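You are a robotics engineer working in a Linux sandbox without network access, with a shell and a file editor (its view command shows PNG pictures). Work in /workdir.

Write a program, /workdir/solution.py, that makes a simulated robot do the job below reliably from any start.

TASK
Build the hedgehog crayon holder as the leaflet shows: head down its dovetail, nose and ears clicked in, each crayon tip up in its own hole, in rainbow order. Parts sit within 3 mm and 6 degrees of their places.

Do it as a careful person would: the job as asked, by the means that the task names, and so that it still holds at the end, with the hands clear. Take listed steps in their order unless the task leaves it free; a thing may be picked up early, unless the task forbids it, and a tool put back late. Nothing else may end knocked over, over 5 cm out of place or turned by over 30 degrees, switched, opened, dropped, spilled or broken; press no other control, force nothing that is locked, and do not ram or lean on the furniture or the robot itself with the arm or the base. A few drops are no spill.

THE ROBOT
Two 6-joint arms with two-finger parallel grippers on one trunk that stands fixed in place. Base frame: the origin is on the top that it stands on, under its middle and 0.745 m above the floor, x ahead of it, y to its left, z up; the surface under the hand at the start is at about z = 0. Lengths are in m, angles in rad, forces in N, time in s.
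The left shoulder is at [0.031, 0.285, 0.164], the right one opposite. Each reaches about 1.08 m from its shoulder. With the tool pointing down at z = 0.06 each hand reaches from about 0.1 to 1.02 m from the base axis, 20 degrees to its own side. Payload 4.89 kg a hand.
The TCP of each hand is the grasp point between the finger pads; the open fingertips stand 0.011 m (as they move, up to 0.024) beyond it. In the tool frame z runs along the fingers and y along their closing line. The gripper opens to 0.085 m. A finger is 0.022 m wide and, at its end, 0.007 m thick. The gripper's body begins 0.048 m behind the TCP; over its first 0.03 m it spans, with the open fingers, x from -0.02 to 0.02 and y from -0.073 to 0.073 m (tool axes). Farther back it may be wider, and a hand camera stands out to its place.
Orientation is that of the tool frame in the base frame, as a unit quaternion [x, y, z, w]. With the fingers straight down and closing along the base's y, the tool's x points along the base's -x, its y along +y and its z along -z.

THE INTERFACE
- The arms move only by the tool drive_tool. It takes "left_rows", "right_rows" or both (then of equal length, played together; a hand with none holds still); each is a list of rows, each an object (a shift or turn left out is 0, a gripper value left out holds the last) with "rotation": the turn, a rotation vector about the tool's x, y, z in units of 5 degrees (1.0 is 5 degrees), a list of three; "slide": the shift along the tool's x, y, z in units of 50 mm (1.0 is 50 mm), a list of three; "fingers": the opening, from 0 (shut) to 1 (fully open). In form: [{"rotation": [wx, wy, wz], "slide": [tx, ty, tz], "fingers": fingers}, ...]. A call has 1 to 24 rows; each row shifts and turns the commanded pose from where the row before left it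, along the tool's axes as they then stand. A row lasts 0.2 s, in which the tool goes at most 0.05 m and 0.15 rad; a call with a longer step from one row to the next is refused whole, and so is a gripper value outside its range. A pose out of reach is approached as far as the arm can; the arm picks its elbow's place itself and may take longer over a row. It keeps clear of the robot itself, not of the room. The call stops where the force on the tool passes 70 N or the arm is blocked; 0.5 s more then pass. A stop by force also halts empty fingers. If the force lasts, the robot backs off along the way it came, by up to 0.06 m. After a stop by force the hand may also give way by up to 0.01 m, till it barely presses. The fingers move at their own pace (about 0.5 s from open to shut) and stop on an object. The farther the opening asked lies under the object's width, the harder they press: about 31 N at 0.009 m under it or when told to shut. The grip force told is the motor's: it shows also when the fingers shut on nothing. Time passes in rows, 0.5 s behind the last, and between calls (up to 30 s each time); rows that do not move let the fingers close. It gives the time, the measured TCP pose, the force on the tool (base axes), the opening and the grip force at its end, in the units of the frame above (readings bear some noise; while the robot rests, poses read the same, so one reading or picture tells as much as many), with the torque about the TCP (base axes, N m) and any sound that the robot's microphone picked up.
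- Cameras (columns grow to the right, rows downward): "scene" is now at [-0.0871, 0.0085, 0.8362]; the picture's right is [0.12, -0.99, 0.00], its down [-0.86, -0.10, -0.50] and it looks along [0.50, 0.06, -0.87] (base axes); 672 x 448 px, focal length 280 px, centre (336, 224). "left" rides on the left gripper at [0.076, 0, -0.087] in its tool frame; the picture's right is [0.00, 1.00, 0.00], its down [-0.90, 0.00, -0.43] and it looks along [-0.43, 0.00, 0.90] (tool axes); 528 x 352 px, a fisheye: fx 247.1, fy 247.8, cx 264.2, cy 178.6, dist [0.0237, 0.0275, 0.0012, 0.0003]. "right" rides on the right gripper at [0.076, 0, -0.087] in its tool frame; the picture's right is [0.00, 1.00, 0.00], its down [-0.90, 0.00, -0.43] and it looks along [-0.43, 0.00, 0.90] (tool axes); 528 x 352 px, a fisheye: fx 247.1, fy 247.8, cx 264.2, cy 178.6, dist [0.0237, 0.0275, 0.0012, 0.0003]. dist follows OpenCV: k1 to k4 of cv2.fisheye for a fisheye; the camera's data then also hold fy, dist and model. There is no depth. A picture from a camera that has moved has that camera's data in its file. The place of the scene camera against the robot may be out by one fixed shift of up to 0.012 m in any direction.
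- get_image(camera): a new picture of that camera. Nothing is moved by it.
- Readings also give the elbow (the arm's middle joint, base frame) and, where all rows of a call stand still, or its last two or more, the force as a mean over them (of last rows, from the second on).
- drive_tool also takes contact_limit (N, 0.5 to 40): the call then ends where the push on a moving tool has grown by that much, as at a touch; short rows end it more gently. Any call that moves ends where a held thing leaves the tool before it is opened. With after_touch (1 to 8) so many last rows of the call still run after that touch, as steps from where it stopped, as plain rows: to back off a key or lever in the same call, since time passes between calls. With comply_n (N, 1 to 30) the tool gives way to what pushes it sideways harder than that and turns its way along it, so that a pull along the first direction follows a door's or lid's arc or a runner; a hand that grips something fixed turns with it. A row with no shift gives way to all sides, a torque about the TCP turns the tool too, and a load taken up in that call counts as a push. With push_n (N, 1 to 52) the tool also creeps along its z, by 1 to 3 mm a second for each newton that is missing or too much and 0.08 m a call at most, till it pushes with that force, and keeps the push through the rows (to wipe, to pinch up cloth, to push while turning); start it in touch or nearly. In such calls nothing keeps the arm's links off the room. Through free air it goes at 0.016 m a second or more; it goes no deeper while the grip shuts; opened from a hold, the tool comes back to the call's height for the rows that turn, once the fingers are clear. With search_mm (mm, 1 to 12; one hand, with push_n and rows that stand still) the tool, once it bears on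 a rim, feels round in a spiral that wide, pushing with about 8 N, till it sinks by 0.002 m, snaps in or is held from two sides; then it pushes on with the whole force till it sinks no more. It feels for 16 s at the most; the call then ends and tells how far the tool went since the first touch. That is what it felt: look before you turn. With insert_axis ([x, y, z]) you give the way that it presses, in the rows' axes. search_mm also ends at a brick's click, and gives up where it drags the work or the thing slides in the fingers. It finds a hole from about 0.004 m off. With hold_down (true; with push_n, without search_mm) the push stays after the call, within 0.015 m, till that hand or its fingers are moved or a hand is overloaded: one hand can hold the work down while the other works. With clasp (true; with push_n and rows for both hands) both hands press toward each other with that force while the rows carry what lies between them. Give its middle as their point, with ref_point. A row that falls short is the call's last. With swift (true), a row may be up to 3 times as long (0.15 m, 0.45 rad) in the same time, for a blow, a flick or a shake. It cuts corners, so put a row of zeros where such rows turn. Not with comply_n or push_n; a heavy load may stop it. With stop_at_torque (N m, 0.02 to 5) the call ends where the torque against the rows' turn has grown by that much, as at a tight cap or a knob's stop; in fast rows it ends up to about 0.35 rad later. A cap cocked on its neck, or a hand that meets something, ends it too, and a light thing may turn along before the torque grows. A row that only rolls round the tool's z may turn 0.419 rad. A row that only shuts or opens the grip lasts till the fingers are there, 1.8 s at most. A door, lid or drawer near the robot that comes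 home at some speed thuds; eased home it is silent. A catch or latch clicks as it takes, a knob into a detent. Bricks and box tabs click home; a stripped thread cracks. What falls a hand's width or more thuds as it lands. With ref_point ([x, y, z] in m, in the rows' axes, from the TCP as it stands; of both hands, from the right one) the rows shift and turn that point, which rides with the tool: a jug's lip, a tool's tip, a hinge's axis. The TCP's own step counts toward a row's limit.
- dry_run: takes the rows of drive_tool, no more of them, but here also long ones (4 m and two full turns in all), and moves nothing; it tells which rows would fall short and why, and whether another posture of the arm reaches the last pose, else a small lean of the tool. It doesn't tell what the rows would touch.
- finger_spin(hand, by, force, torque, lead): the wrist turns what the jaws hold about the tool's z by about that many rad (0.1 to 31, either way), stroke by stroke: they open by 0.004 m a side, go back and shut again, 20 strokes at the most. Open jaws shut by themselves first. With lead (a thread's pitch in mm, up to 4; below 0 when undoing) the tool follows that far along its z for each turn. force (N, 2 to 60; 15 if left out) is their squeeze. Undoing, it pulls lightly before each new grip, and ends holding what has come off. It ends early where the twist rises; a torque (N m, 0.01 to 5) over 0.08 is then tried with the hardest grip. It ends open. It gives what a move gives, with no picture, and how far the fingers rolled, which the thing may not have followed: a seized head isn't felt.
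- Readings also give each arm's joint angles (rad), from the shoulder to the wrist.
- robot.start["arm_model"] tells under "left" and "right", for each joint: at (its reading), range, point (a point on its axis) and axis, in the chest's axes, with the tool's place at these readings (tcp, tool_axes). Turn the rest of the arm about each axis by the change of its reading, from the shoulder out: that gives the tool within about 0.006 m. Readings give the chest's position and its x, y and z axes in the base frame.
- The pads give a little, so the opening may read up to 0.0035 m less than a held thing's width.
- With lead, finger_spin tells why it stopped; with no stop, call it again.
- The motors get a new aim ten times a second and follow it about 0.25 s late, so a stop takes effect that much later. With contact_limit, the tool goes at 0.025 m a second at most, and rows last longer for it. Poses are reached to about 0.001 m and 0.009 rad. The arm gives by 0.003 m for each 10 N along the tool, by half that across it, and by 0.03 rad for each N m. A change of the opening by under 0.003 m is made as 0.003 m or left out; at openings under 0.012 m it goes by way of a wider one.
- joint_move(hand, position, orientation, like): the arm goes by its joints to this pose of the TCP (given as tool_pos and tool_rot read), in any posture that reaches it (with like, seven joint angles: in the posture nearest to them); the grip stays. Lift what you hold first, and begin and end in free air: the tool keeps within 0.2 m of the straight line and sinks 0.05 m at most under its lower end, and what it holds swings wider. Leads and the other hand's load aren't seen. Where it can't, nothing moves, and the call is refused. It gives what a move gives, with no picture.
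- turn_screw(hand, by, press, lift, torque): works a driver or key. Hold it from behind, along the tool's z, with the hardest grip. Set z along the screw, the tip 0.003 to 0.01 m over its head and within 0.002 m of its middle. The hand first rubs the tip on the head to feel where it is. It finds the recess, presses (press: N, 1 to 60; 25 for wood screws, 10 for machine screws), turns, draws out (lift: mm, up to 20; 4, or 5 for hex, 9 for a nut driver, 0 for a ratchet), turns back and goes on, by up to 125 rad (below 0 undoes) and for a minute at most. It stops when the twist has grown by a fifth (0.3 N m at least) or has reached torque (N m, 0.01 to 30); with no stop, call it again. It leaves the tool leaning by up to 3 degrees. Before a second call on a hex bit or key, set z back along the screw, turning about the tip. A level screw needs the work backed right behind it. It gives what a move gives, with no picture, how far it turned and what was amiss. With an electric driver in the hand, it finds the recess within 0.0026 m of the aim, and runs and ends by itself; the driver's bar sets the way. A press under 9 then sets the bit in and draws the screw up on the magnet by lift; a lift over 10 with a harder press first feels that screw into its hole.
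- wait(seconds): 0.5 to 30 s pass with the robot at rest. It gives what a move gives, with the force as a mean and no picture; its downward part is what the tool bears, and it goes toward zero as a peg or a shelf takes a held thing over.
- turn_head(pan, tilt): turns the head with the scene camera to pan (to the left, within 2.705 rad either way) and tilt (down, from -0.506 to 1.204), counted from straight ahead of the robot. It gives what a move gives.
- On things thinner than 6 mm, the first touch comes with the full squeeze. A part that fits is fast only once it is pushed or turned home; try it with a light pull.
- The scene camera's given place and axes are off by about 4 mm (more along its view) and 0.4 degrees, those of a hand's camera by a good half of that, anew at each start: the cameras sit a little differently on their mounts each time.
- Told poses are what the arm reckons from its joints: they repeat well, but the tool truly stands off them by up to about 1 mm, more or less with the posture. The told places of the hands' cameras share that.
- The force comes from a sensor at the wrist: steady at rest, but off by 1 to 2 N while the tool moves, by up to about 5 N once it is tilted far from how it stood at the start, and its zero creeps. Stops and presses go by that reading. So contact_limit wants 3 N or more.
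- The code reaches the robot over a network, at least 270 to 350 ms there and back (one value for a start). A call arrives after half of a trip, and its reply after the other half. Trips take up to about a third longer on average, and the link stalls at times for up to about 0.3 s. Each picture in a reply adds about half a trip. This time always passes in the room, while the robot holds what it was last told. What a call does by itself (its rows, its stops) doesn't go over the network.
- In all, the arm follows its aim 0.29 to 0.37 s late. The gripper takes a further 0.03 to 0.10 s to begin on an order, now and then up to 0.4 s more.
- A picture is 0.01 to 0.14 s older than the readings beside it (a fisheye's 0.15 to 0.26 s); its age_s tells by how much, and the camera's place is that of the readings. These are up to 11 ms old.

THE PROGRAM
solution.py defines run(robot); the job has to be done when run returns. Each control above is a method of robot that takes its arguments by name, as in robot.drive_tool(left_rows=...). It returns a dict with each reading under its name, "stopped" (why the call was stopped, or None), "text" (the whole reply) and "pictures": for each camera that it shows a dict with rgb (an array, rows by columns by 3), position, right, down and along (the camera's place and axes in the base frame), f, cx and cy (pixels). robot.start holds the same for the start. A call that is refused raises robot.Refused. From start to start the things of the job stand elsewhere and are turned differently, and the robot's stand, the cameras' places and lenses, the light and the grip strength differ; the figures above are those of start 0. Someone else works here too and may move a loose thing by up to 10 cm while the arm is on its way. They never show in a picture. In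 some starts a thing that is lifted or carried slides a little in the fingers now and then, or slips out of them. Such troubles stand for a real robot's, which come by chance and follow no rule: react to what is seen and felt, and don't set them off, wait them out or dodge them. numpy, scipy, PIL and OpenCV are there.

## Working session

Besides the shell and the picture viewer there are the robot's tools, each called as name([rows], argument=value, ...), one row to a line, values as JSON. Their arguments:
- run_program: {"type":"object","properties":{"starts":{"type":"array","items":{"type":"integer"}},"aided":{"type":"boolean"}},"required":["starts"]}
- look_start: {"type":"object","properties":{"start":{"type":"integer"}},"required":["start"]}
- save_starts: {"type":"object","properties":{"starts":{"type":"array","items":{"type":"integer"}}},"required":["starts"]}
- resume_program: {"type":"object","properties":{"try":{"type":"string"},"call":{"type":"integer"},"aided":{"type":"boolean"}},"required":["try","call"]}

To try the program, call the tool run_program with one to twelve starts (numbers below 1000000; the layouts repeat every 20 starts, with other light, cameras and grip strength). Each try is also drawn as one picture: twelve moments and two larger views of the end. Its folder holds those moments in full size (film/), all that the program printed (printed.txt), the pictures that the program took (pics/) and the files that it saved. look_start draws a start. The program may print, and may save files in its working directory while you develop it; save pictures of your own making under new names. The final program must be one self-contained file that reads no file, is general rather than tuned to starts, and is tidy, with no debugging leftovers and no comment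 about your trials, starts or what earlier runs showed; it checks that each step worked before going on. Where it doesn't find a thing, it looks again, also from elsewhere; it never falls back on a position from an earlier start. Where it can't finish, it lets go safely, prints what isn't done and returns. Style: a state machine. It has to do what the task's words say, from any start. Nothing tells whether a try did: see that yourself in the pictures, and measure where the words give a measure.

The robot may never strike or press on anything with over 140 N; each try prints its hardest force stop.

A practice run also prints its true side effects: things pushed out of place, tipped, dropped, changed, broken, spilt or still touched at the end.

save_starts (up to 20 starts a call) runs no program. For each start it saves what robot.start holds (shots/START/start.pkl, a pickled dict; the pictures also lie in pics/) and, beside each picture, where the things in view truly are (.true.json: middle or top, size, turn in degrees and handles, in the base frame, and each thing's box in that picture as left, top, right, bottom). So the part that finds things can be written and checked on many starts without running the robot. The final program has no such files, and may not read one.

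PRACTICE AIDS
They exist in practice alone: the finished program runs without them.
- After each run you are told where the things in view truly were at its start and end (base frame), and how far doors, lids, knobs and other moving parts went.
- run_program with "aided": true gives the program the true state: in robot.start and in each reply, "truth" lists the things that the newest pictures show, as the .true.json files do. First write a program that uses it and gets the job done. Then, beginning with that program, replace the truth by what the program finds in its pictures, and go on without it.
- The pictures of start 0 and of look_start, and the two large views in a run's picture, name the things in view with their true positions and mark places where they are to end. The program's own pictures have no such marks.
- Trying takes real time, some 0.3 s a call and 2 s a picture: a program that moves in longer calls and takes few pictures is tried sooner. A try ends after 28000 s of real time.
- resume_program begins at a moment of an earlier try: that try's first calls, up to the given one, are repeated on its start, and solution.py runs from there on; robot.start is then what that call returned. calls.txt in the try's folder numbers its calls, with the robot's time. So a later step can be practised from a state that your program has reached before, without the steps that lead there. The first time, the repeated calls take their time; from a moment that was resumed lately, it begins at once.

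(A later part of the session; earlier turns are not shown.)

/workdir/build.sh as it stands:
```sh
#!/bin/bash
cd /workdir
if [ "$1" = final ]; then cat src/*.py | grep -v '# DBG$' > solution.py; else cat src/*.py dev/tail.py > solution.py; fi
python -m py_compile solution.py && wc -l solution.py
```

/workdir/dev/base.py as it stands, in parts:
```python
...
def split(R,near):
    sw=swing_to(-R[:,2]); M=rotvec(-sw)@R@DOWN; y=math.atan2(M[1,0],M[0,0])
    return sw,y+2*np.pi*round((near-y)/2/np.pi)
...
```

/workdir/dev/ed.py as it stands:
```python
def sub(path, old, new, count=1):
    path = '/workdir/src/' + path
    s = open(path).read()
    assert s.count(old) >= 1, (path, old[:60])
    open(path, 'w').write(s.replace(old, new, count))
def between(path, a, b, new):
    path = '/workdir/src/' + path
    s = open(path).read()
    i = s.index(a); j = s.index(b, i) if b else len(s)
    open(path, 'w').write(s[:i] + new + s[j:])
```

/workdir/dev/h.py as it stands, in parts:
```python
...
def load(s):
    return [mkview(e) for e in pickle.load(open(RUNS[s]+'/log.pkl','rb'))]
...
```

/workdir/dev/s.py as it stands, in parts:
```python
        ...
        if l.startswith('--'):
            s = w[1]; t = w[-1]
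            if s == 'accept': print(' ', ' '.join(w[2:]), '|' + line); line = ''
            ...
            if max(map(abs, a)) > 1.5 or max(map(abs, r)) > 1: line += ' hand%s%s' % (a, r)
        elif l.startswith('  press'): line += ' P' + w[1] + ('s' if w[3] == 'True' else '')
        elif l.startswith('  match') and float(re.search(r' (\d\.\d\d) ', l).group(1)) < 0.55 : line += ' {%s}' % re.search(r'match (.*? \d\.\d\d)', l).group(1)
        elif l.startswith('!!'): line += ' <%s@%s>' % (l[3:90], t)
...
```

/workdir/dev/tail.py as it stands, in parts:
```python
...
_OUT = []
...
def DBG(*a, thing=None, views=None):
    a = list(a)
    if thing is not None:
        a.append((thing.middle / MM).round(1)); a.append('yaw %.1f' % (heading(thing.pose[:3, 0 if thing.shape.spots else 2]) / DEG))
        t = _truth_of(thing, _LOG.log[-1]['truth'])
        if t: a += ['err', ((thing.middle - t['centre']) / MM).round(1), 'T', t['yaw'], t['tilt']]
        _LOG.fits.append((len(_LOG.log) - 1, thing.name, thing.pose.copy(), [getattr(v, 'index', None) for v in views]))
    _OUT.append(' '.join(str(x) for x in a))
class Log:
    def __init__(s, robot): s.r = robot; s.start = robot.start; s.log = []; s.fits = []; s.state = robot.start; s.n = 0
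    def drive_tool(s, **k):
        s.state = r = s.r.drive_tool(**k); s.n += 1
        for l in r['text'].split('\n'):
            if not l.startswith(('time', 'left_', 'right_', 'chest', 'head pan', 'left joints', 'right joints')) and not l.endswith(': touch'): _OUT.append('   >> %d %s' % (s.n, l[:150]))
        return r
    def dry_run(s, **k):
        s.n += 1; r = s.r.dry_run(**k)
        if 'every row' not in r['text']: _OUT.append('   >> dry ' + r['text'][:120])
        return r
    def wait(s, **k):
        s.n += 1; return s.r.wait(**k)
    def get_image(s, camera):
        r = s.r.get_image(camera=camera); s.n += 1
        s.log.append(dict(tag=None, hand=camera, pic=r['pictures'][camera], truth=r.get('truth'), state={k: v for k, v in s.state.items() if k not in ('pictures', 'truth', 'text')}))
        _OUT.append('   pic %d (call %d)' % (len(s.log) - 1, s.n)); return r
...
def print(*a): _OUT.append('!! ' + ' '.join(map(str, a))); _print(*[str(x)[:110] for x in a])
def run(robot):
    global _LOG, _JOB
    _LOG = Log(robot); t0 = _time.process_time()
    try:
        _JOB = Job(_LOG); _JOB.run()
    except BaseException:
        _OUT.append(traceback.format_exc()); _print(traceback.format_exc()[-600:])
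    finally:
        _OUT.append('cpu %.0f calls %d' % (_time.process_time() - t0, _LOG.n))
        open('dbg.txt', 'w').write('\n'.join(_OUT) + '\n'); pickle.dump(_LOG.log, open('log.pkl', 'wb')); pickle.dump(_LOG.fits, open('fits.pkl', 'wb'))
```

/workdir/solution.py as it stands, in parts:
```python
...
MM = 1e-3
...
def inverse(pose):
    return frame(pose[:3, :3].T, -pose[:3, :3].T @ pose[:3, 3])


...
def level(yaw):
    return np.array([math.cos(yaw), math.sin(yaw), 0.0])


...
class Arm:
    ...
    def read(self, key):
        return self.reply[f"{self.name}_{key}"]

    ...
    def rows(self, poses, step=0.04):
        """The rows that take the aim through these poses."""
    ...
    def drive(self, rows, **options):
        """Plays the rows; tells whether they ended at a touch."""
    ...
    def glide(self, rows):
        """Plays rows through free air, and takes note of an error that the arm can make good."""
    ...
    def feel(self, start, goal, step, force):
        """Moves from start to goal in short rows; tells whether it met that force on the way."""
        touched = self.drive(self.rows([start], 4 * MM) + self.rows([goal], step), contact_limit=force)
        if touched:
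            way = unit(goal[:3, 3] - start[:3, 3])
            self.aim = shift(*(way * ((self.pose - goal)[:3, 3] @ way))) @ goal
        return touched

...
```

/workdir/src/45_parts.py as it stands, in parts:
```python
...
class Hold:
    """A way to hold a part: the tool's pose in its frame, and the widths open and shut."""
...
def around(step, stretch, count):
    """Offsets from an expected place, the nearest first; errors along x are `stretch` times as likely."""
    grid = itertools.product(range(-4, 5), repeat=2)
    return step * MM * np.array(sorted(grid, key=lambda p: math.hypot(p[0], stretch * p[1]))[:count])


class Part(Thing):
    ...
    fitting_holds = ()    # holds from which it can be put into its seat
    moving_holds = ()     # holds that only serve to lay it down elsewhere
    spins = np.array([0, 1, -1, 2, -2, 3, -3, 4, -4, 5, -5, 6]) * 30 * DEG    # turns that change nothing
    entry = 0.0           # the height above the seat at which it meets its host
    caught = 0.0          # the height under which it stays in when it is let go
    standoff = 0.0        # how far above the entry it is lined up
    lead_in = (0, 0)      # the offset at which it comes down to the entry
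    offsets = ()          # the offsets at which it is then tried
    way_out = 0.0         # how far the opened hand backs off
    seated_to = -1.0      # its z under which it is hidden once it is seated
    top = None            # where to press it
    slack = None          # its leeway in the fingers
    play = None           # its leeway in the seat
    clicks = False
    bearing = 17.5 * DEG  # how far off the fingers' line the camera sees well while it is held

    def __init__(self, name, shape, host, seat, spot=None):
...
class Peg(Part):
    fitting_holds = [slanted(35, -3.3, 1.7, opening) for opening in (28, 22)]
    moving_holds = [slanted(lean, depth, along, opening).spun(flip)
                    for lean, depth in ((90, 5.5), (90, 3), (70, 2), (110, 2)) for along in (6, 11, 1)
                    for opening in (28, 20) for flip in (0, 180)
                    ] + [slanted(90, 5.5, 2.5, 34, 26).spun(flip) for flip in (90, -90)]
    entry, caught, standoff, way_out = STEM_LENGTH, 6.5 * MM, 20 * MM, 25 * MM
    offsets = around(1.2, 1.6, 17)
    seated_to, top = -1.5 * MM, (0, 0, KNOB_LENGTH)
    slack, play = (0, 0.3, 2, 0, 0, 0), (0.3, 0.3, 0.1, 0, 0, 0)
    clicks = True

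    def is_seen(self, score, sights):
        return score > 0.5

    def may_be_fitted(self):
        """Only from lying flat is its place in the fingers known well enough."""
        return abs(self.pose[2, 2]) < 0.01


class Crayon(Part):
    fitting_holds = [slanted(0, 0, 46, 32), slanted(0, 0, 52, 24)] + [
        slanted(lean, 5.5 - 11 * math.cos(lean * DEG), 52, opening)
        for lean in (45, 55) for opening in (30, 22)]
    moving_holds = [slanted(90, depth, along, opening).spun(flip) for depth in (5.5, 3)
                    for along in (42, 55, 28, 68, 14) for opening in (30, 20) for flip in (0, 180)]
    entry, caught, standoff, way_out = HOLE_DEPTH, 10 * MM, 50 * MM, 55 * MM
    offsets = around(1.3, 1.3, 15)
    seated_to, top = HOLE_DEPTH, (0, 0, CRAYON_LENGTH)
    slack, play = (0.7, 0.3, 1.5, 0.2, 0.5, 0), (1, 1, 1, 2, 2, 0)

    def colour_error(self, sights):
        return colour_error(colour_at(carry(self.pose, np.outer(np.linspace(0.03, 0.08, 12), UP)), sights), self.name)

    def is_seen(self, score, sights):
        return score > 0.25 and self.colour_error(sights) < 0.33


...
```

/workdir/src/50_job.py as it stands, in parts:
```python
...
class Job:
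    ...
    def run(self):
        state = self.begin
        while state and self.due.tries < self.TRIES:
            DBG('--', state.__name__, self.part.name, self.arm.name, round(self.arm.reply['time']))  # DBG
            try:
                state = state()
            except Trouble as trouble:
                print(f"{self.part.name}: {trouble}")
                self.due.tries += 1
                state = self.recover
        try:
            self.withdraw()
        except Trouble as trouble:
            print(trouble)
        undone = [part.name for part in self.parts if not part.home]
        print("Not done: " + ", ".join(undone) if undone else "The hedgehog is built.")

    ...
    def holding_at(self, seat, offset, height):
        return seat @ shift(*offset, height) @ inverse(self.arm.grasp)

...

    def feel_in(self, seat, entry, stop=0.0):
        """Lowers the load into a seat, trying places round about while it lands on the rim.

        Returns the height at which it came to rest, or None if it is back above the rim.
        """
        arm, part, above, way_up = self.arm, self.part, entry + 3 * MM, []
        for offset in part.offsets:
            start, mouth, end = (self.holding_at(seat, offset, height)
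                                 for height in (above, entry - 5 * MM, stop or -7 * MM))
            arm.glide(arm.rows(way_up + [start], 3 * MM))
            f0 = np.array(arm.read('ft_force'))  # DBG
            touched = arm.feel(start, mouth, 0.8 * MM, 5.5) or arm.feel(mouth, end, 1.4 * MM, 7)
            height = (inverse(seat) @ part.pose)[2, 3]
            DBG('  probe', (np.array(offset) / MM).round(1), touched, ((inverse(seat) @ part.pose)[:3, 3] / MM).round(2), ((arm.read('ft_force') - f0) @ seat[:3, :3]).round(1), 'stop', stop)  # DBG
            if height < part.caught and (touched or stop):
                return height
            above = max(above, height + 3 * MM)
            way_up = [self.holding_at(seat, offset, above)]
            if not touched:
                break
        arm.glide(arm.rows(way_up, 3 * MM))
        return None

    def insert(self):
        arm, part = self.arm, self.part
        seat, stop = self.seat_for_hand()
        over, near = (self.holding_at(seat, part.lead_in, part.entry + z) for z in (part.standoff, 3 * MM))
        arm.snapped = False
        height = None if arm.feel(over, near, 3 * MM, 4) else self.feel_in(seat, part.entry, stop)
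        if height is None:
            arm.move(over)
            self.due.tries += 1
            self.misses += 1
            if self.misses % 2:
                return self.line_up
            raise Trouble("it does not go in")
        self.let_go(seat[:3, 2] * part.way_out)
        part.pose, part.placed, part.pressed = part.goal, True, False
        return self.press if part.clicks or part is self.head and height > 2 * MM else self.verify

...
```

View /workdir/runs/022_start0/film.png

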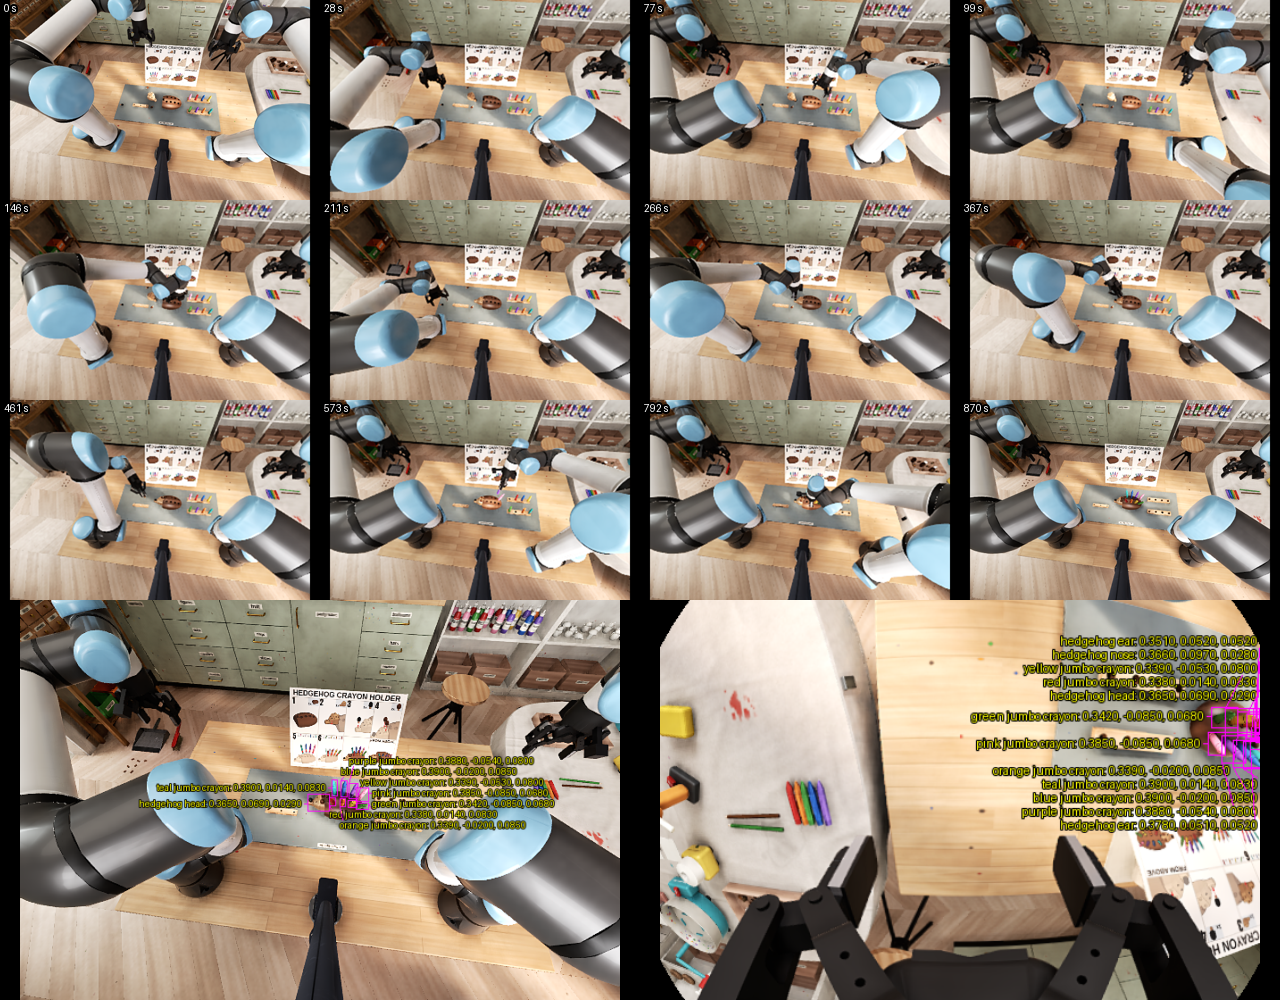

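```bash
cd /workdir; python - <<'EOF'
exec(open('dev/ed.py').read())
J='50_job.py'; P='45_parts.py'
between(J, '    def feel_in(self', '    def insert(self):', '''    def height_over(self, seat):
        return (inverse(seat) @ self.part.pose)[2, 3]

    def wriggle(self, seat, offset):
        """Rubs the load round under a light push, so that a chamfer can draw it in; tells whether it sank."""
        arm, height, radius = self.arm, self.height_over(seat), self.part.wriggle
        circle = [self.holding_at(seat, offset + radius * level(share * 3 * math.pi)[:2],
                                  height - (1.2 + 1.3 * share) * MM) for share in np.linspace(0, 1, 13)]
        arm.drive(arm.rows(circle + [self.holding_at(seat, offset, height - 2.8 * MM)]))
        DBG('  wriggle %.1f %.1f' % (height / MM, self.height_over(seat) / MM))  # DBG
        return self.height_over(seat) < height - 1.7 * MM

    def feel_in(self, seat, entry, stop=0.0):
        """Lowers the load into a seat, trying places round about while it lands on the rim.

        Returns the height at which it came to rest, or None if it is back above the rim.
        """
        arm, part, above, way_up = self.arm, self.part, entry + 3 * MM, []
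        for offset in part.offsets:
            start, mouth, end = (self.holding_at(seat, offset, height)
                                 for height in (above, entry - 5 * MM, stop or -7 * MM))
            arm.glide(arm.rows(way_up + [start], 3 * MM))
            touched = arm.feel(start, mouth, 0.8 * MM, 5.5)
            if not touched or part.wriggle and self.wriggle(seat, offset):
                touched = arm.feel(arm.aim, end, 1.4 * MM, 7)
            height = self.height_over(seat)
            DBG('  probe', (np.array(offset) / MM).round(1), touched, ((inverse(seat) @ part.pose)[:3, 3] / MM).round(2), 'stop', stop)  # DBG
            if height < part.caught and (touched or stop):
                return height
            above = max(above, height + 3 * MM)
            way_up = [self.holding_at(seat, offset, above)]
            if not touched:
                break
        arm.glide(arm.rows(way_up, 3 * MM))
        return None

''')
sub(P, "    way_out = 0.0 ", "    wriggle = 0.0         # the radius on which it is rubbed round where it sticks at the entry\n    way_out = 0.0 ")
sub(P, "    offsets = around(1.2, 1.6, 17)\n", "    offsets, wriggle = around(1.6, 1.6, 11), 1 * MM\n")
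sub(P, "    offsets = around(1.3, 1.3, 15)\n", "    offsets, wriggle = around(1.8, 1.3, 11), 1.2 * MM\n")
sub(P, "STEM_LENGTH, 6.5 * MM,", "STEM_LENGTH, 7 * MM,")
sub(J, "        state = self.begin\n", "        state = self.begin\n        state = RESUME(self) or state  # DBG\n")
sub(J, "            try:\n                state = state()", "            SNAP(self, state)  # DBG\n            try:\n                state = state()")
s=open('dev/tail.py').read()
s=s.replace("class Log:", '''_SNAPS = []; _RESUME = None
def SNAP(j, state):
    N = lambda t: t and t.name
    _OUT[-1] += ' #%d' % _LOG.n
    _SNAPS.append(pickle.dumps(dict(call=_LOG.n, state=state.__name__, arm=j.arm.name, due=j.due.name, part=j.part.name,
        hold=j.hold and vars(j.hold), job={k: v for k, v in vars(j).items() if k in ('spin', 'origin', 'fitting', 'misses')},
        arms=[dict({k: getattr(a, k) for k in ('aim', 'mount', 'calibrated', 'grasp', 'snapped')}, load=N(a.load)) for a in j.arms],
        things={t.name: {k: v for k, v in vars(t).items() if k in ('pose', 'sunk', 'leeway', 'placed', 'pressed', 'home', 'reviewed', 'tries')} for t in (j.racks, j.leaflet, j.body, *j.parts)})))
def RESUME(j):
    if not _RESUME: return None
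    s = pickle.loads(_RESUME); T = {t.name: t for t in (j.racks, j.leaflet, j.body, *j.parts)}
    for n, d in s['things'].items(): vars(T[n]).update(d)
    for p in j.parts:
        if p.home: p.host.spots = [x for x in p.host.spots if x is not p.spot]
    for a, d in zip(j.arms, s['arms']):
        vars(a).update(d); a.load = T.get(d['load'])
        if a.name == s['arm']: j.arm = a
    j.due, j.part = T[s['due']], T[s['part']]; vars(j).update(s['job'])
    if s['hold']: j.hold = Hold(None, 0, 0); vars(j.hold).update(s['hold'])
    _LOG.n = s['call']; _LOG.log.append(dict(truth=None))
    return getattr(j, s['state'])
class Log:''')
s=s.replace("    _LOG = Log(robot); t0", "    if _RESUME: robot.start.setdefault('arm_model', START['arm_model']); robot.start.setdefault('chest position', [0, 0, 0.164])\n    _LOG = Log(robot); t0")
s=s.replace("pickle.dump(_LOG.fits,", "pickle.dump(_SNAPS, open('snaps.pkl', 'wb')); pickle.dump(_LOG.fits,")
open('dev/tail.py','w').write(s)
open('dev/res.py','w').write('''# res.py RUN CALL [state]: build solution.py to resume from that snapshot
import sys, glob, pickle, os
d = glob.glob('/workdir/runs/%s*' % sys.argv[1])[0]
S = [s for s in pickle.load(open(d + '/snaps.pkl', 'rb')) if pickle.loads(s)['call'] == int(sys.argv[2]) and pickle.loads(s)['state'] in (sys.argv[3:] or [pickle.loads(s)['state']])]
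os.system('/workdir/build.sh')
m = pickle.load(open('/workdir/shots/%d/start.pkl' % (int(d.split('start')[1]) % 20), 'rb'))['arm_model']
open('/workdir/solution.py', 'a').write('START = %r\\n_RESUME = %r\\n' % ({'arm_model': m}, S[0]))
print(pickle.loads(S[0])['state'])
''')
s=open('dev/s.py').read()
s=s.replace("s = w[1]; t = w[-1]", "s = w[1]; t = w[-1]").replace("        elif l.startswith('  press')", "        elif l.startswith('  wriggle'): line += ' w%s>%s' % (w[1], w[2])\n        elif l.startswith('  press')").replace("< 0.55 :", "< 0.5 and 'board' not in l:")
open('dev/s.py','w').write(s)
EOF
./build.sh
```

```text
1604 solution.py
```

run_program(starts=[11,14,16,17,18,9], aided=true)

```text
start 11: the program ran to its end; ended at 815 s after 393 calls; force stops 0; side effects: none; picture: runs/023_start11/film.png
truly, at the start (base frame, m): hedgehog head middle [0.346, 0.26, 0.029], turned 155.0 degrees; red jumbo crayon middle [0.36, -0.152, 0.053], turned -90.0 degrees; orange jumbo crayon middle [0.26, -0.198, 0.053], turned -90.0 degrees; yellow jumbo crayon middle [0.36, -0.244, 0.053], turned -90.0 degrees; green jumbo crayon middle [0.26, -0.106, 0.053], turned -90.0 degrees; teal jumbo crayon middle [0.26, -0.244, 0.053], turned -90.0 degrees; blue jumbo crayon middle [0.36, -0.198, 0.053], turned -90.0 degrees; purple jumbo crayon middle [0.26, -0.152, 0.053], turned -90.0 degrees; pink jumbo crayon middle [0.36, -0.106, 0.053], turned -90.0 degrees; hedgehog nose middle [0.255, 0.119, 0.016], turned 155.0 degrees; hedgehog ear middle [0.33, 0.13, 0.016], turned -11.0 degrees; hedgehog ear middle [0.369, 0.186, 0.016], turned -23.0 degrees; hedgehog leaflet middle [0.585, 0.072, 0.133], turned -88.0 degrees
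truly, at the end (base frame, m): hedgehog head middle [0.315, 0.121, 0.029], turned -89.0 degrees; red jumbo crayon middle [0.36, -0.152, 0.053], turned -90.0 degrees; orange jumbo crayon middle [0.26, -0.198, 0.053], turned -90.0 degrees; yellow jumbo crayon middle [0.36, -0.244, 0.053], turned -90.0 degrees; green jumbo crayon middle [0.26, -0.106, 0.053], turned -90.0 degrees; teal jumbo crayon middle [0.26, -0.244, 0.053], turned -90.0 degrees; blue jumbo crayon middle [0.36, -0.198, 0.053], turned -90.0 degrees; purple jumbo crayon middle [0.26, -0.152, 0.053], turned -90.0 degrees; pink jumbo crayon middle [0.36, -0.106, 0.053], turned -90.0 degrees; hedgehog nose middle [0.314, 0.149, 0.028], turned 60.0 degrees; hedgehog ear middle [0.328, 0.104, 0.052], turned 60.0 degrees; hedgehog ear middle [0.325, 0.23, 0.017], turned 135.0 degrees
Not done: left ear, pink, purple, blue, teal, green, yellow, orange, red

start 14: the program ran to its end; ended at 770 s after 367 calls; force stops 0; side effects: none; picture: runs/023_start14/film.png
truly, at the start (base frame, m): hedgehog head middle [0.419, -0.043, 0.029], turned 84.0 degrees; red jumbo crayon middle [0.36, -0.152, 0.053], turned -90.0 degrees; orange jumbo crayon middle [0.26, -0.198, 0.053], turned -90.0 degrees; yellow jumbo crayon middle [0.36, -0.244, 0.053], turned -90.0 degrees; green jumbo crayon middle [0.26, -0.106, 0.053], turned -90.0 degrees; teal jumbo crayon middle [0.26, -0.244, 0.053], turned -90.0 degrees; blue jumbo crayon middle [0.36, -0.198, 0.053], turned -90.0 degrees; purple jumbo crayon middle [0.26, -0.152, 0.053], turned -90.0 degrees; pink jumbo crayon middle [0.36, -0.106, 0.053], turned -90.0 degrees; hedgehog nose middle [0.256, 0.326, 0.016], turned -75.0 degrees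; hedgehog ear middle [0.403, 0.227, 0.016], turned 67.0 degrees; hedgehog ear middle [0.427, 0.14, 0.016], turned 86.0 degrees; hedgehog leaflet middle [0.591, 0.114, 0.133], turned -89.0 degrees; hedgehog body middle [0.315, 0.021, 0.038], turned -90.0 degrees; hedgehog kit board middle [0.295, 0.05, 0.013], turned -90.0 degrees
truly, at the end (base frame, m): hedgehog head middle [0.316, 0.12, 0.029], turned -90.0 degrees; red jumbo crayon middle [0.36, -0.152, 0.053], turned -90.0 degrees; orange jumbo crayon middle [0.26, -0.198, 0.053], turned -90.0 degrees; yellow jumbo crayon middle [0.36, -0.244, 0.053], turned -90.0 degrees; green jumbo crayon middle [0.26, -0.106, 0.053], turned -90.0 degrees; teal jumbo crayon middle [0.26, -0.244, 0.053], turned -90.0 degrees; blue jumbo crayon middle [0.36, -0.198, 0.053], turned -90.0 degrees; purple jumbo crayon middle [0.26, -0.152, 0.053], turned -90.0 degrees; pink jumbo crayon middle [0.36, -0.106, 0.053], turned -90.0 degrees; hedgehog nose middle [0.256, 0.326, 0.016], turned -76.0 degrees; hedgehog ear middle [0.403, 0.227, 0.016], turned 68.0 degrees; hedgehog ear middle [0.427, 0.14, 0.016], turned 87.0 degrees
nose: there is no room to take hold of it
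nose: there is no room to take hold of it
nose: there is no room to take hold of it
nose: there is no room to take hold of it
nose: there is no room to take hold of it
nose: there is no room to take hold of it
nose: there is no room to take hold of it
nose: there is no room to take hold of it
Not done: nose, right ear, left ear, pink, purple, blue, teal, green, yellow, orange, red

start 16: the program ran to its end; ended at 854 s after 432 calls; force stops 0; side effects: none; picture: runs/023_start16/film.png
truly, at the start (base frame, m): hedgehog head middle [0.435, -0.03, 0.029], turned 92.0 degrees; red jumbo crayon middle [0.36, -0.152, 0.053], turned -90.0 degrees; orange jumbo crayon middle [0.26, -0.198, 0.053], turned -90.0 degrees; yellow jumbo crayon middle [0.36, -0.244, 0.053], turned -90.0 degrees; green jumbo crayon middle [0.26, -0.106, 0.053], turned -90.0 degrees; teal jumbo crayon middle [0.26, -0.244, 0.053], turned -90.0 degrees; blue jumbo crayon middle [0.36, -0.198, 0.053], turned -90.0 degrees; purple jumbo crayon middle [0.26, -0.152, 0.053], turned -90.0 degrees; pink jumbo crayon middle [0.36, -0.106, 0.053], turned -90.0 degrees; hedgehog nose middle [0.441, 0.292, 0.016], turned -176.0 degrees; hedgehog ear middle [0.352, 0.199, 0.016], turned -175.0 degrees; hedgehog ear middle [0.327, 0.136, 0.016], turned 91.0 degrees; hedgehog leaflet middle [0.586, 0.081, 0.133], turned -91.0 degrees; hedgehog body middle [0.315, 0.021, 0.038], turned -90.0 degrees
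truly, at the end (base frame, m): hedgehog head middle [0.317, 0.121, 0.029], turned -91.0 degrees; red jumbo crayon middle [0.36, -0.152, 0.053], turned -90.0 degrees; orange jumbo crayon middle [0.26, -0.198, 0.053], turned -90.0 degrees; yellow jumbo crayon middle [0.36, -0.244, 0.053], turned -90.0 degrees; green jumbo crayon middle [0.26, -0.106, 0.053], turned -90.0 degrees; teal jumbo crayon middle [0.26, -0.244, 0.053], turned -90.0 degrees; blue jumbo crayon middle [0.36, -0.198, 0.053], turned -90.0 degrees; purple jumbo crayon middle [0.26, -0.152, 0.053], turned -90.0 degrees; pink jumbo crayon middle [0.36, -0.106, 0.053], turned -90.0 degrees; hedgehog nose middle [0.318, 0.149, 0.028], turned 59.0 degrees; hedgehog ear middle [0.33, 0.104, 0.052], turned 60.0 degrees; hedgehog ear middle [0.324, 0.23, 0.016], turned -20.0 degrees
head: the hand has no room at the part's place
Not done: left ear, pink, purple, blue, teal, green, yellow, orange, red

start 17: the program ran to its end; ended at 935 s after 444 calls; force stops 0; side effects: none; picture: runs/023_start17/film.png
truly, at the start (base frame, m): hedgehog head middle [0.374, 0.177, 0.029], turned 75.0 degrees; red jumbo crayon middle [0.41, -0.202, 0.053], turned -90.0 degrees; orange jumbo crayon middle [0.31, -0.248, 0.053], turned -90.0 degrees; yellow jumbo crayon middle [0.41, -0.294, 0.053], turned -90.0 degrees; green jumbo crayon middle [0.31, -0.156, 0.053], turned -90.0 degrees; teal jumbo crayon middle [0.31, -0.294, 0.053], turned -90.0 degrees; blue jumbo crayon middle [0.41, -0.248, 0.053], turned -90.0 degrees; purple jumbo crayon middle [0.31, -0.202, 0.053], turned -90.0 degrees; pink jumbo crayon middle [0.41, -0.156, 0.053], turned -90.0 degrees; hedgehog nose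 middle [0.381, 0.328, 0.016], turned -89.0 degrees; hedgehog ear middle [0.468, 0.113, 0.016], turned 120.0 degrees; hedgehog ear middle [0.523, 0.159, 0.007], turned -24.0 degrees; hedgehog leaflet middle [0.637, -0.011, 0.133], turned -89.0 degrees; hedgehog body middle [0.365, -0.029, 0.038], turned -90.0 degrees; hedgehog kit board middle [0.345, 0.0, 0.013], turned -90.0 degrees
truly, at the end (base frame, m): hedgehog head middle [0.37, 0.07, 0.029], turned -91.0 degrees; red jumbo crayon middle [0.343, 0.016, 0.083], turned -92.0 degrees; orange jumbo crayon middle [0.342, -0.018, 0.085], turned -91.0 degrees; yellow jumbo crayon middle [0.343, -0.052, 0.08], turned -90.0 degrees; green jumbo crayon middle [0.345, -0.083, 0.068], turned -89.0 degrees; teal jumbo crayon middle [0.395, 0.014, 0.083], turned 61.0 degrees; blue jumbo crayon middle [0.394, -0.02, 0.085], turned -92.0 degrees; purple jumbo crayon middle [0.391, -0.053, 0.08], turned -93.0 degrees; pink jumbo crayon middle [0.388, -0.085, 0.068], turned -97.0 degrees; hedgehog nose middle [0.37, 0.097, 0.028], turned 90.0 degrees; hedgehog ear middle [0.383, 0.052, 0.052], turned 88.0 degrees; hedgehog ear middle [0.356, 0.053, 0.052], turned 34.0 degrees
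left ear: the left ear is not seen where it was expected
The hedgehog is built.

start 18: the program ran to its end; ended at 948 s after 473 calls; force stops 0; side effects: none; picture: runs/023_start18/film.png
truly, at the start (base frame, m): hedgehog head middle [0.423, 0.134, 0.029], turned 76.0 degrees; red jumbo crayon middle [0.36, -0.152, 0.053], turned -90.0 degrees; orange jumbo crayon middle [0.26, -0.198, 0.053], turned -90.0 degrees; yellow jumbo crayon middle [0.36, -0.244, 0.053], turned -90.0 degrees; green jumbo crayon middle [0.26, -0.106, 0.053], turned -90.0 degrees; teal jumbo crayon middle [0.26, -0.244, 0.053], turned -90.0 degrees; blue jumbo crayon middle [0.36, -0.198, 0.053], turned -90.0 degrees; purple jumbo crayon middle [0.26, -0.152, 0.053], turned -90.0 degrees; pink jumbo crayon middle [0.36, -0.106, 0.053], turned -90.0 degrees; hedgehog nose middle [0.4, 0.339, 0.016], turned 158.0 degrees; hedgehog ear middle [0.27, -0.075, 0.016], turned 60.0 degrees; hedgehog ear middle [0.439, -0.081, 0.016], turned -180.0 degrees; hedgehog leaflet middle [0.588, 0.078, 0.133], turned -91.0 degrees; hedgehog body middle [0.315, 0.021, 0.038], turned -90.0 degrees; hedgehog kit board middle [0.295, 0.05, 0.013], turned -90.0 degrees
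truly, at the end (base frame, m): hedgehog head middle [0.315, 0.12, 0.029], turned -90.0 degrees; red jumbo crayon middle [0.36, -0.152, 0.053], turned -90.0 degrees; orange jumbo crayon middle [0.26, -0.198, 0.053], turned -90.0 degrees; yellow jumbo crayon middle [0.36, -0.244, 0.053], turned -90.0 degrees; green jumbo crayon middle [0.26, -0.106, 0.053], turned -90.0 degrees; teal jumbo crayon middle [0.26, -0.244, 0.053], turned -90.0 degrees; blue jumbo crayon middle [0.36, -0.198, 0.053], turned -90.0 degrees; purple jumbo crayon middle [0.26, -0.152, 0.053], turned -90.0 degrees; pink jumbo crayon middle [0.36, -0.106, 0.053], turned -90.0 degrees; hedgehog nose middle [0.315, 0.148, 0.028], turned 60.0 degrees; hedgehog ear middle [0.329, 0.103, 0.052], turned 60.0 degrees; hedgehog ear middle [0.325, 0.23, 0.016], turned -21.0 degrees
nose: the right hand finds no free way
right ear: the right hand finds no free way
Not done: left ear, pink, purple, blue, teal, green, yellow, orange, red

start 9: the program ran to its end; ended at 819 s after 380 calls; force stops 0; side effects: none; picture: runs/023_start9/film.png
truly, at the start (base frame, m): hedgehog head middle [0.401, 0.141, 0.029], turned -125.0 degrees; red jumbo crayon middle [0.41, -0.202, 0.053], turned -90.0 degrees; orange jumbo crayon middle [0.31, -0.248, 0.053], turned -90.0 degrees; yellow jumbo crayon middle [0.41, -0.294, 0.053], turned -90.0 degrees; green jumbo crayon middle [0.31, -0.156, 0.053], turned -90.0 degrees; teal jumbo crayon middle [0.31, -0.294, 0.053], turned -90.0 degrees; blue jumbo crayon middle [0.41, -0.248, 0.053], turned -90.0 degrees; purple jumbo crayon middle [0.31, -0.202, 0.053], turned -90.0 degrees; pink jumbo crayon middle [0.41, -0.156, 0.053],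 turned -90.0 degrees; hedgehog nose middle [0.328, 0.314, 0.016], turned 179.0 degrees; hedgehog ear middle [0.448, 0.033, 0.016], turned -63.0 degrees; hedgehog ear middle [0.535, 0.082, 0.011], turned -107.0 degrees; hedgehog leaflet middle [0.639, -0.03, 0.133], turned -89.0 degrees; hedgehog body middle [0.365, -0.029, 0.038], turned -90.0 degrees; hedgehog kit board middle [0.345, 0.0, 0.013], turned -90.0 degrees
truly, at the end (base frame, m): hedgehog head middle [0.364, 0.071, 0.029], turned -89.0 degrees; red jumbo crayon middle [0.339, 0.016, 0.083], turned -90.0 degrees; orange jumbo crayon middle [0.34, -0.018, 0.085], turned -88.0 degrees; yellow jumbo crayon middle [0.342, -0.052, 0.08], turned -87.0 degrees; green jumbo crayon middle [0.344, -0.083, 0.068], turned -76.0 degrees; teal jumbo crayon middle [0.391, 0.016, 0.083], turned 62.0 degrees; blue jumbo crayon middle [0.392, -0.018, 0.085], turned -89.0 degrees; purple jumbo crayon middle [0.39, -0.051, 0.08], turned -92.0 degrees; pink jumbo crayon middle [0.388, -0.083, 0.068], turned -94.0 degrees; hedgehog nose middle [0.364, 0.098, 0.028], turned 91.0 degrees; hedgehog ear middle [0.378, 0.054, 0.052], turned 91.0 degrees; hedgehog ear middle [0.351, 0.053, 0.052], turned 29.0 degrees
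The hedgehog is built.
```

```bash
cd /workdir; python dev/s.py 023 | cut -c1-900
```

```text
== 023_start11
  head right 335 #146 | SURVEY CALIBRATE i SET_ASIDE i SET_ASIDE i l p(-1.6,0.7,38.7) p(-1.6,1.5,15.4) P12 v
  nose left 420 #184 | i l w9.6>6.6 p(-0.4,-0.3,2.7) P20s v
  right ear left 528 #238 | i SET_ASIDE i l w9.5>7.0 p(-0.4,-0.8,2.4) P20s v
   i SET_ASIDE i SET_ASIDE i SET_ASIDE i SET_ASIDE i SET_ASIDE i SET_ASIDE i SET_ASIDE i SET_ASIDE <Not done: left ear, pink, purple, blue, teal, green, yellow, orange, red@#384> cpu 60 calls 393
== 023_start14
  head right 216 #94 | SURVEY CALIBRATE i l p(-1.1,0.3,-0.6) v
   i <nose: there is no room to take hold of it@#105> SURVEY i <nose: there is no room to take hold of it@#142> SURVEY i <nose: there is no room to take hold of it@#179> SURVEY i <nose: there is no room to take hold of it@#216> SURVEY i <nose: there is no room to take hold of it@#253> SURVEY i <nose: there is no room to take hold of it@#290> SURVEY i <nose: there is no room to take hold of it@#327> SURVEY i <nose: there is no room to take hold of it@#364> <Not done: nose, right ear, left ear, pink, purple, blue, teal, green, yellow, orange, r@#364> cpu 105 calls 367
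== 023_start16
  head right 344 #164 | SURVEY CALIBRATE i SET_ASIDE i l <head: the hand has no room at the part's place@#102> PUT_BACK SURVEY i l p(-1.2,-0.2,39.0) p(-1.0,0.5,0.7) v
  nose left 467 #222 | i SET_ASIDE i l w10.1>7.0 p(0.8,-0.5,2.6) P20s v
  right ear left 578 #277 | i SET_ASIDE i l w9.2>6.1 p(-0.5,-0.1,3.0) P20s v
   i SET_ASIDE i SET_ASIDE i SET_ASIDE i SET_ASIDE i SET_ASIDE i SET_ASIDE i SET_ASIDE i SET_ASIDE <Not done: left ear, pink, purple, blue, teal, green, yellow, orange, red@#423> cpu 71 calls 432
== 023_start17
  head left 198 #91 | SURVEY CALIBRATE i l p(-1.6,-0.6,1.1) v
  nose left 297 #145 | i SET_ASIDE i l w10.4>7.8 p(0.5,-0.3,3.9) P20s v
  right ear right 374 #182 | i l p(0.4,-0.4,4.4) P20s v
  left ear left 571 #281 | i {left ear 0.32} <left ear: the left ear is not seen where it was expected@#195> SURVEY i SET_ASIDE i l p(-0.1,-0.0,4.9) P20s v
  pink right 620 #302 | l p(0.4,-0.3,1.7) v
  purple right 655 #319 | l p(0.7,-0.6,1.8) v
  blue right 694 #337 | l w22.4>20.4 p(-0.3,0.9,2.6) v
  teal right 758 #364 | l hand[0.49, -0.46, -3.44][0.2, 0.1, 0.0] p(-0.4,0.4,1.0) v
  green right 792 #381 | l hand[-2.07, -0.51, -0.24][0.3, 0.6, -0.0] p(-0.1,-0.1,0.4) v
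  yellow right 828 #398 | l p(-0.1,-0.5,2.4) v
  orange right 863 #415 | l p(0.1,0.3,2.2) v
  red right 900 #432 | l p(0.2,0.1,1.4) v
   REVIEW {head 0.47} <The hedgehog is built.@#432> cpu 58 calls 444
== 023_start18
  head left 204 #95 | SURVEY CALIBRATE i l p(-1.8,0.2,37.3) p(-1.7,0.7,-0.6) v
  nose left 447 #220 | i SET_ASIDE i SET_ASIDE i <nose: the right hand finds no free way@#138> SURVEY i SET_ASIDE i l w9.9>6.6 p(0.0,0.1,2.7) P20s v
  right ear left 619 #305 | i SET_ASIDE i <right ear: the right hand finds no free way@#243> SURVEY i l p(-0.1,-0.3,2.7) P20s v
   i SET_ASIDE i SET_ASIDE i SET_ASIDE i SET_ASIDE i SET_ASIDE i SET_ASIDE i SET_ASIDE i SET_ASIDE <Not done: left ear, pink, purple, blue, teal, green, yellow, orange, red@#464> cpu 81 calls 473
== 023_start9
  head left 186 #89 | SURVEY CALIBRATE i l hand[-3.57, 0.13, -0.72][0.0, 1.4, 0.1] p(-1.3,0.1,-0.5) v
  nose left 246 #121 | i l hand[-0.0, -0.46, 1.56][-0.0, 0.0, 0.0] p(-0.6,-0.0,3.3) P20s v
  right ear left 303 #154 | i l w10.2>7.6 p(0.4,-0.2,5.4) P20s v
  left ear left 448 #217 | i SET_ASIDE i l w9.1>6.4 p(-0.1,-0.7,5.2) P20s v
  pink right 498 #238 | l hand[-1.24, -0.48, 2.81][-0.5, 0.8, 0.0] p(0.0,0.5,4.3) v
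  purple right 537 #256 | l w22.1>19.3 p(-0.2,0.4,2.4) v
  blue right 574 #273 | l p(0.6,0.3,2.2) v
  teal right 639 #300 | l p(0.2,0.3,1.8) v
  green right 674 #317 | l p(-0.1,1.0,1.4) v
  yellow right 709 #334 | l p(0.9,0.0,2.3) v
  orange right 745 #351 | l p(0.7,-0.0,2.7) v
  red right 783 #368 | l p(0.7,-0.1,2.0) v
   REVIEW <The hedgehog is built.@#368> cpu 44 calls 380
```

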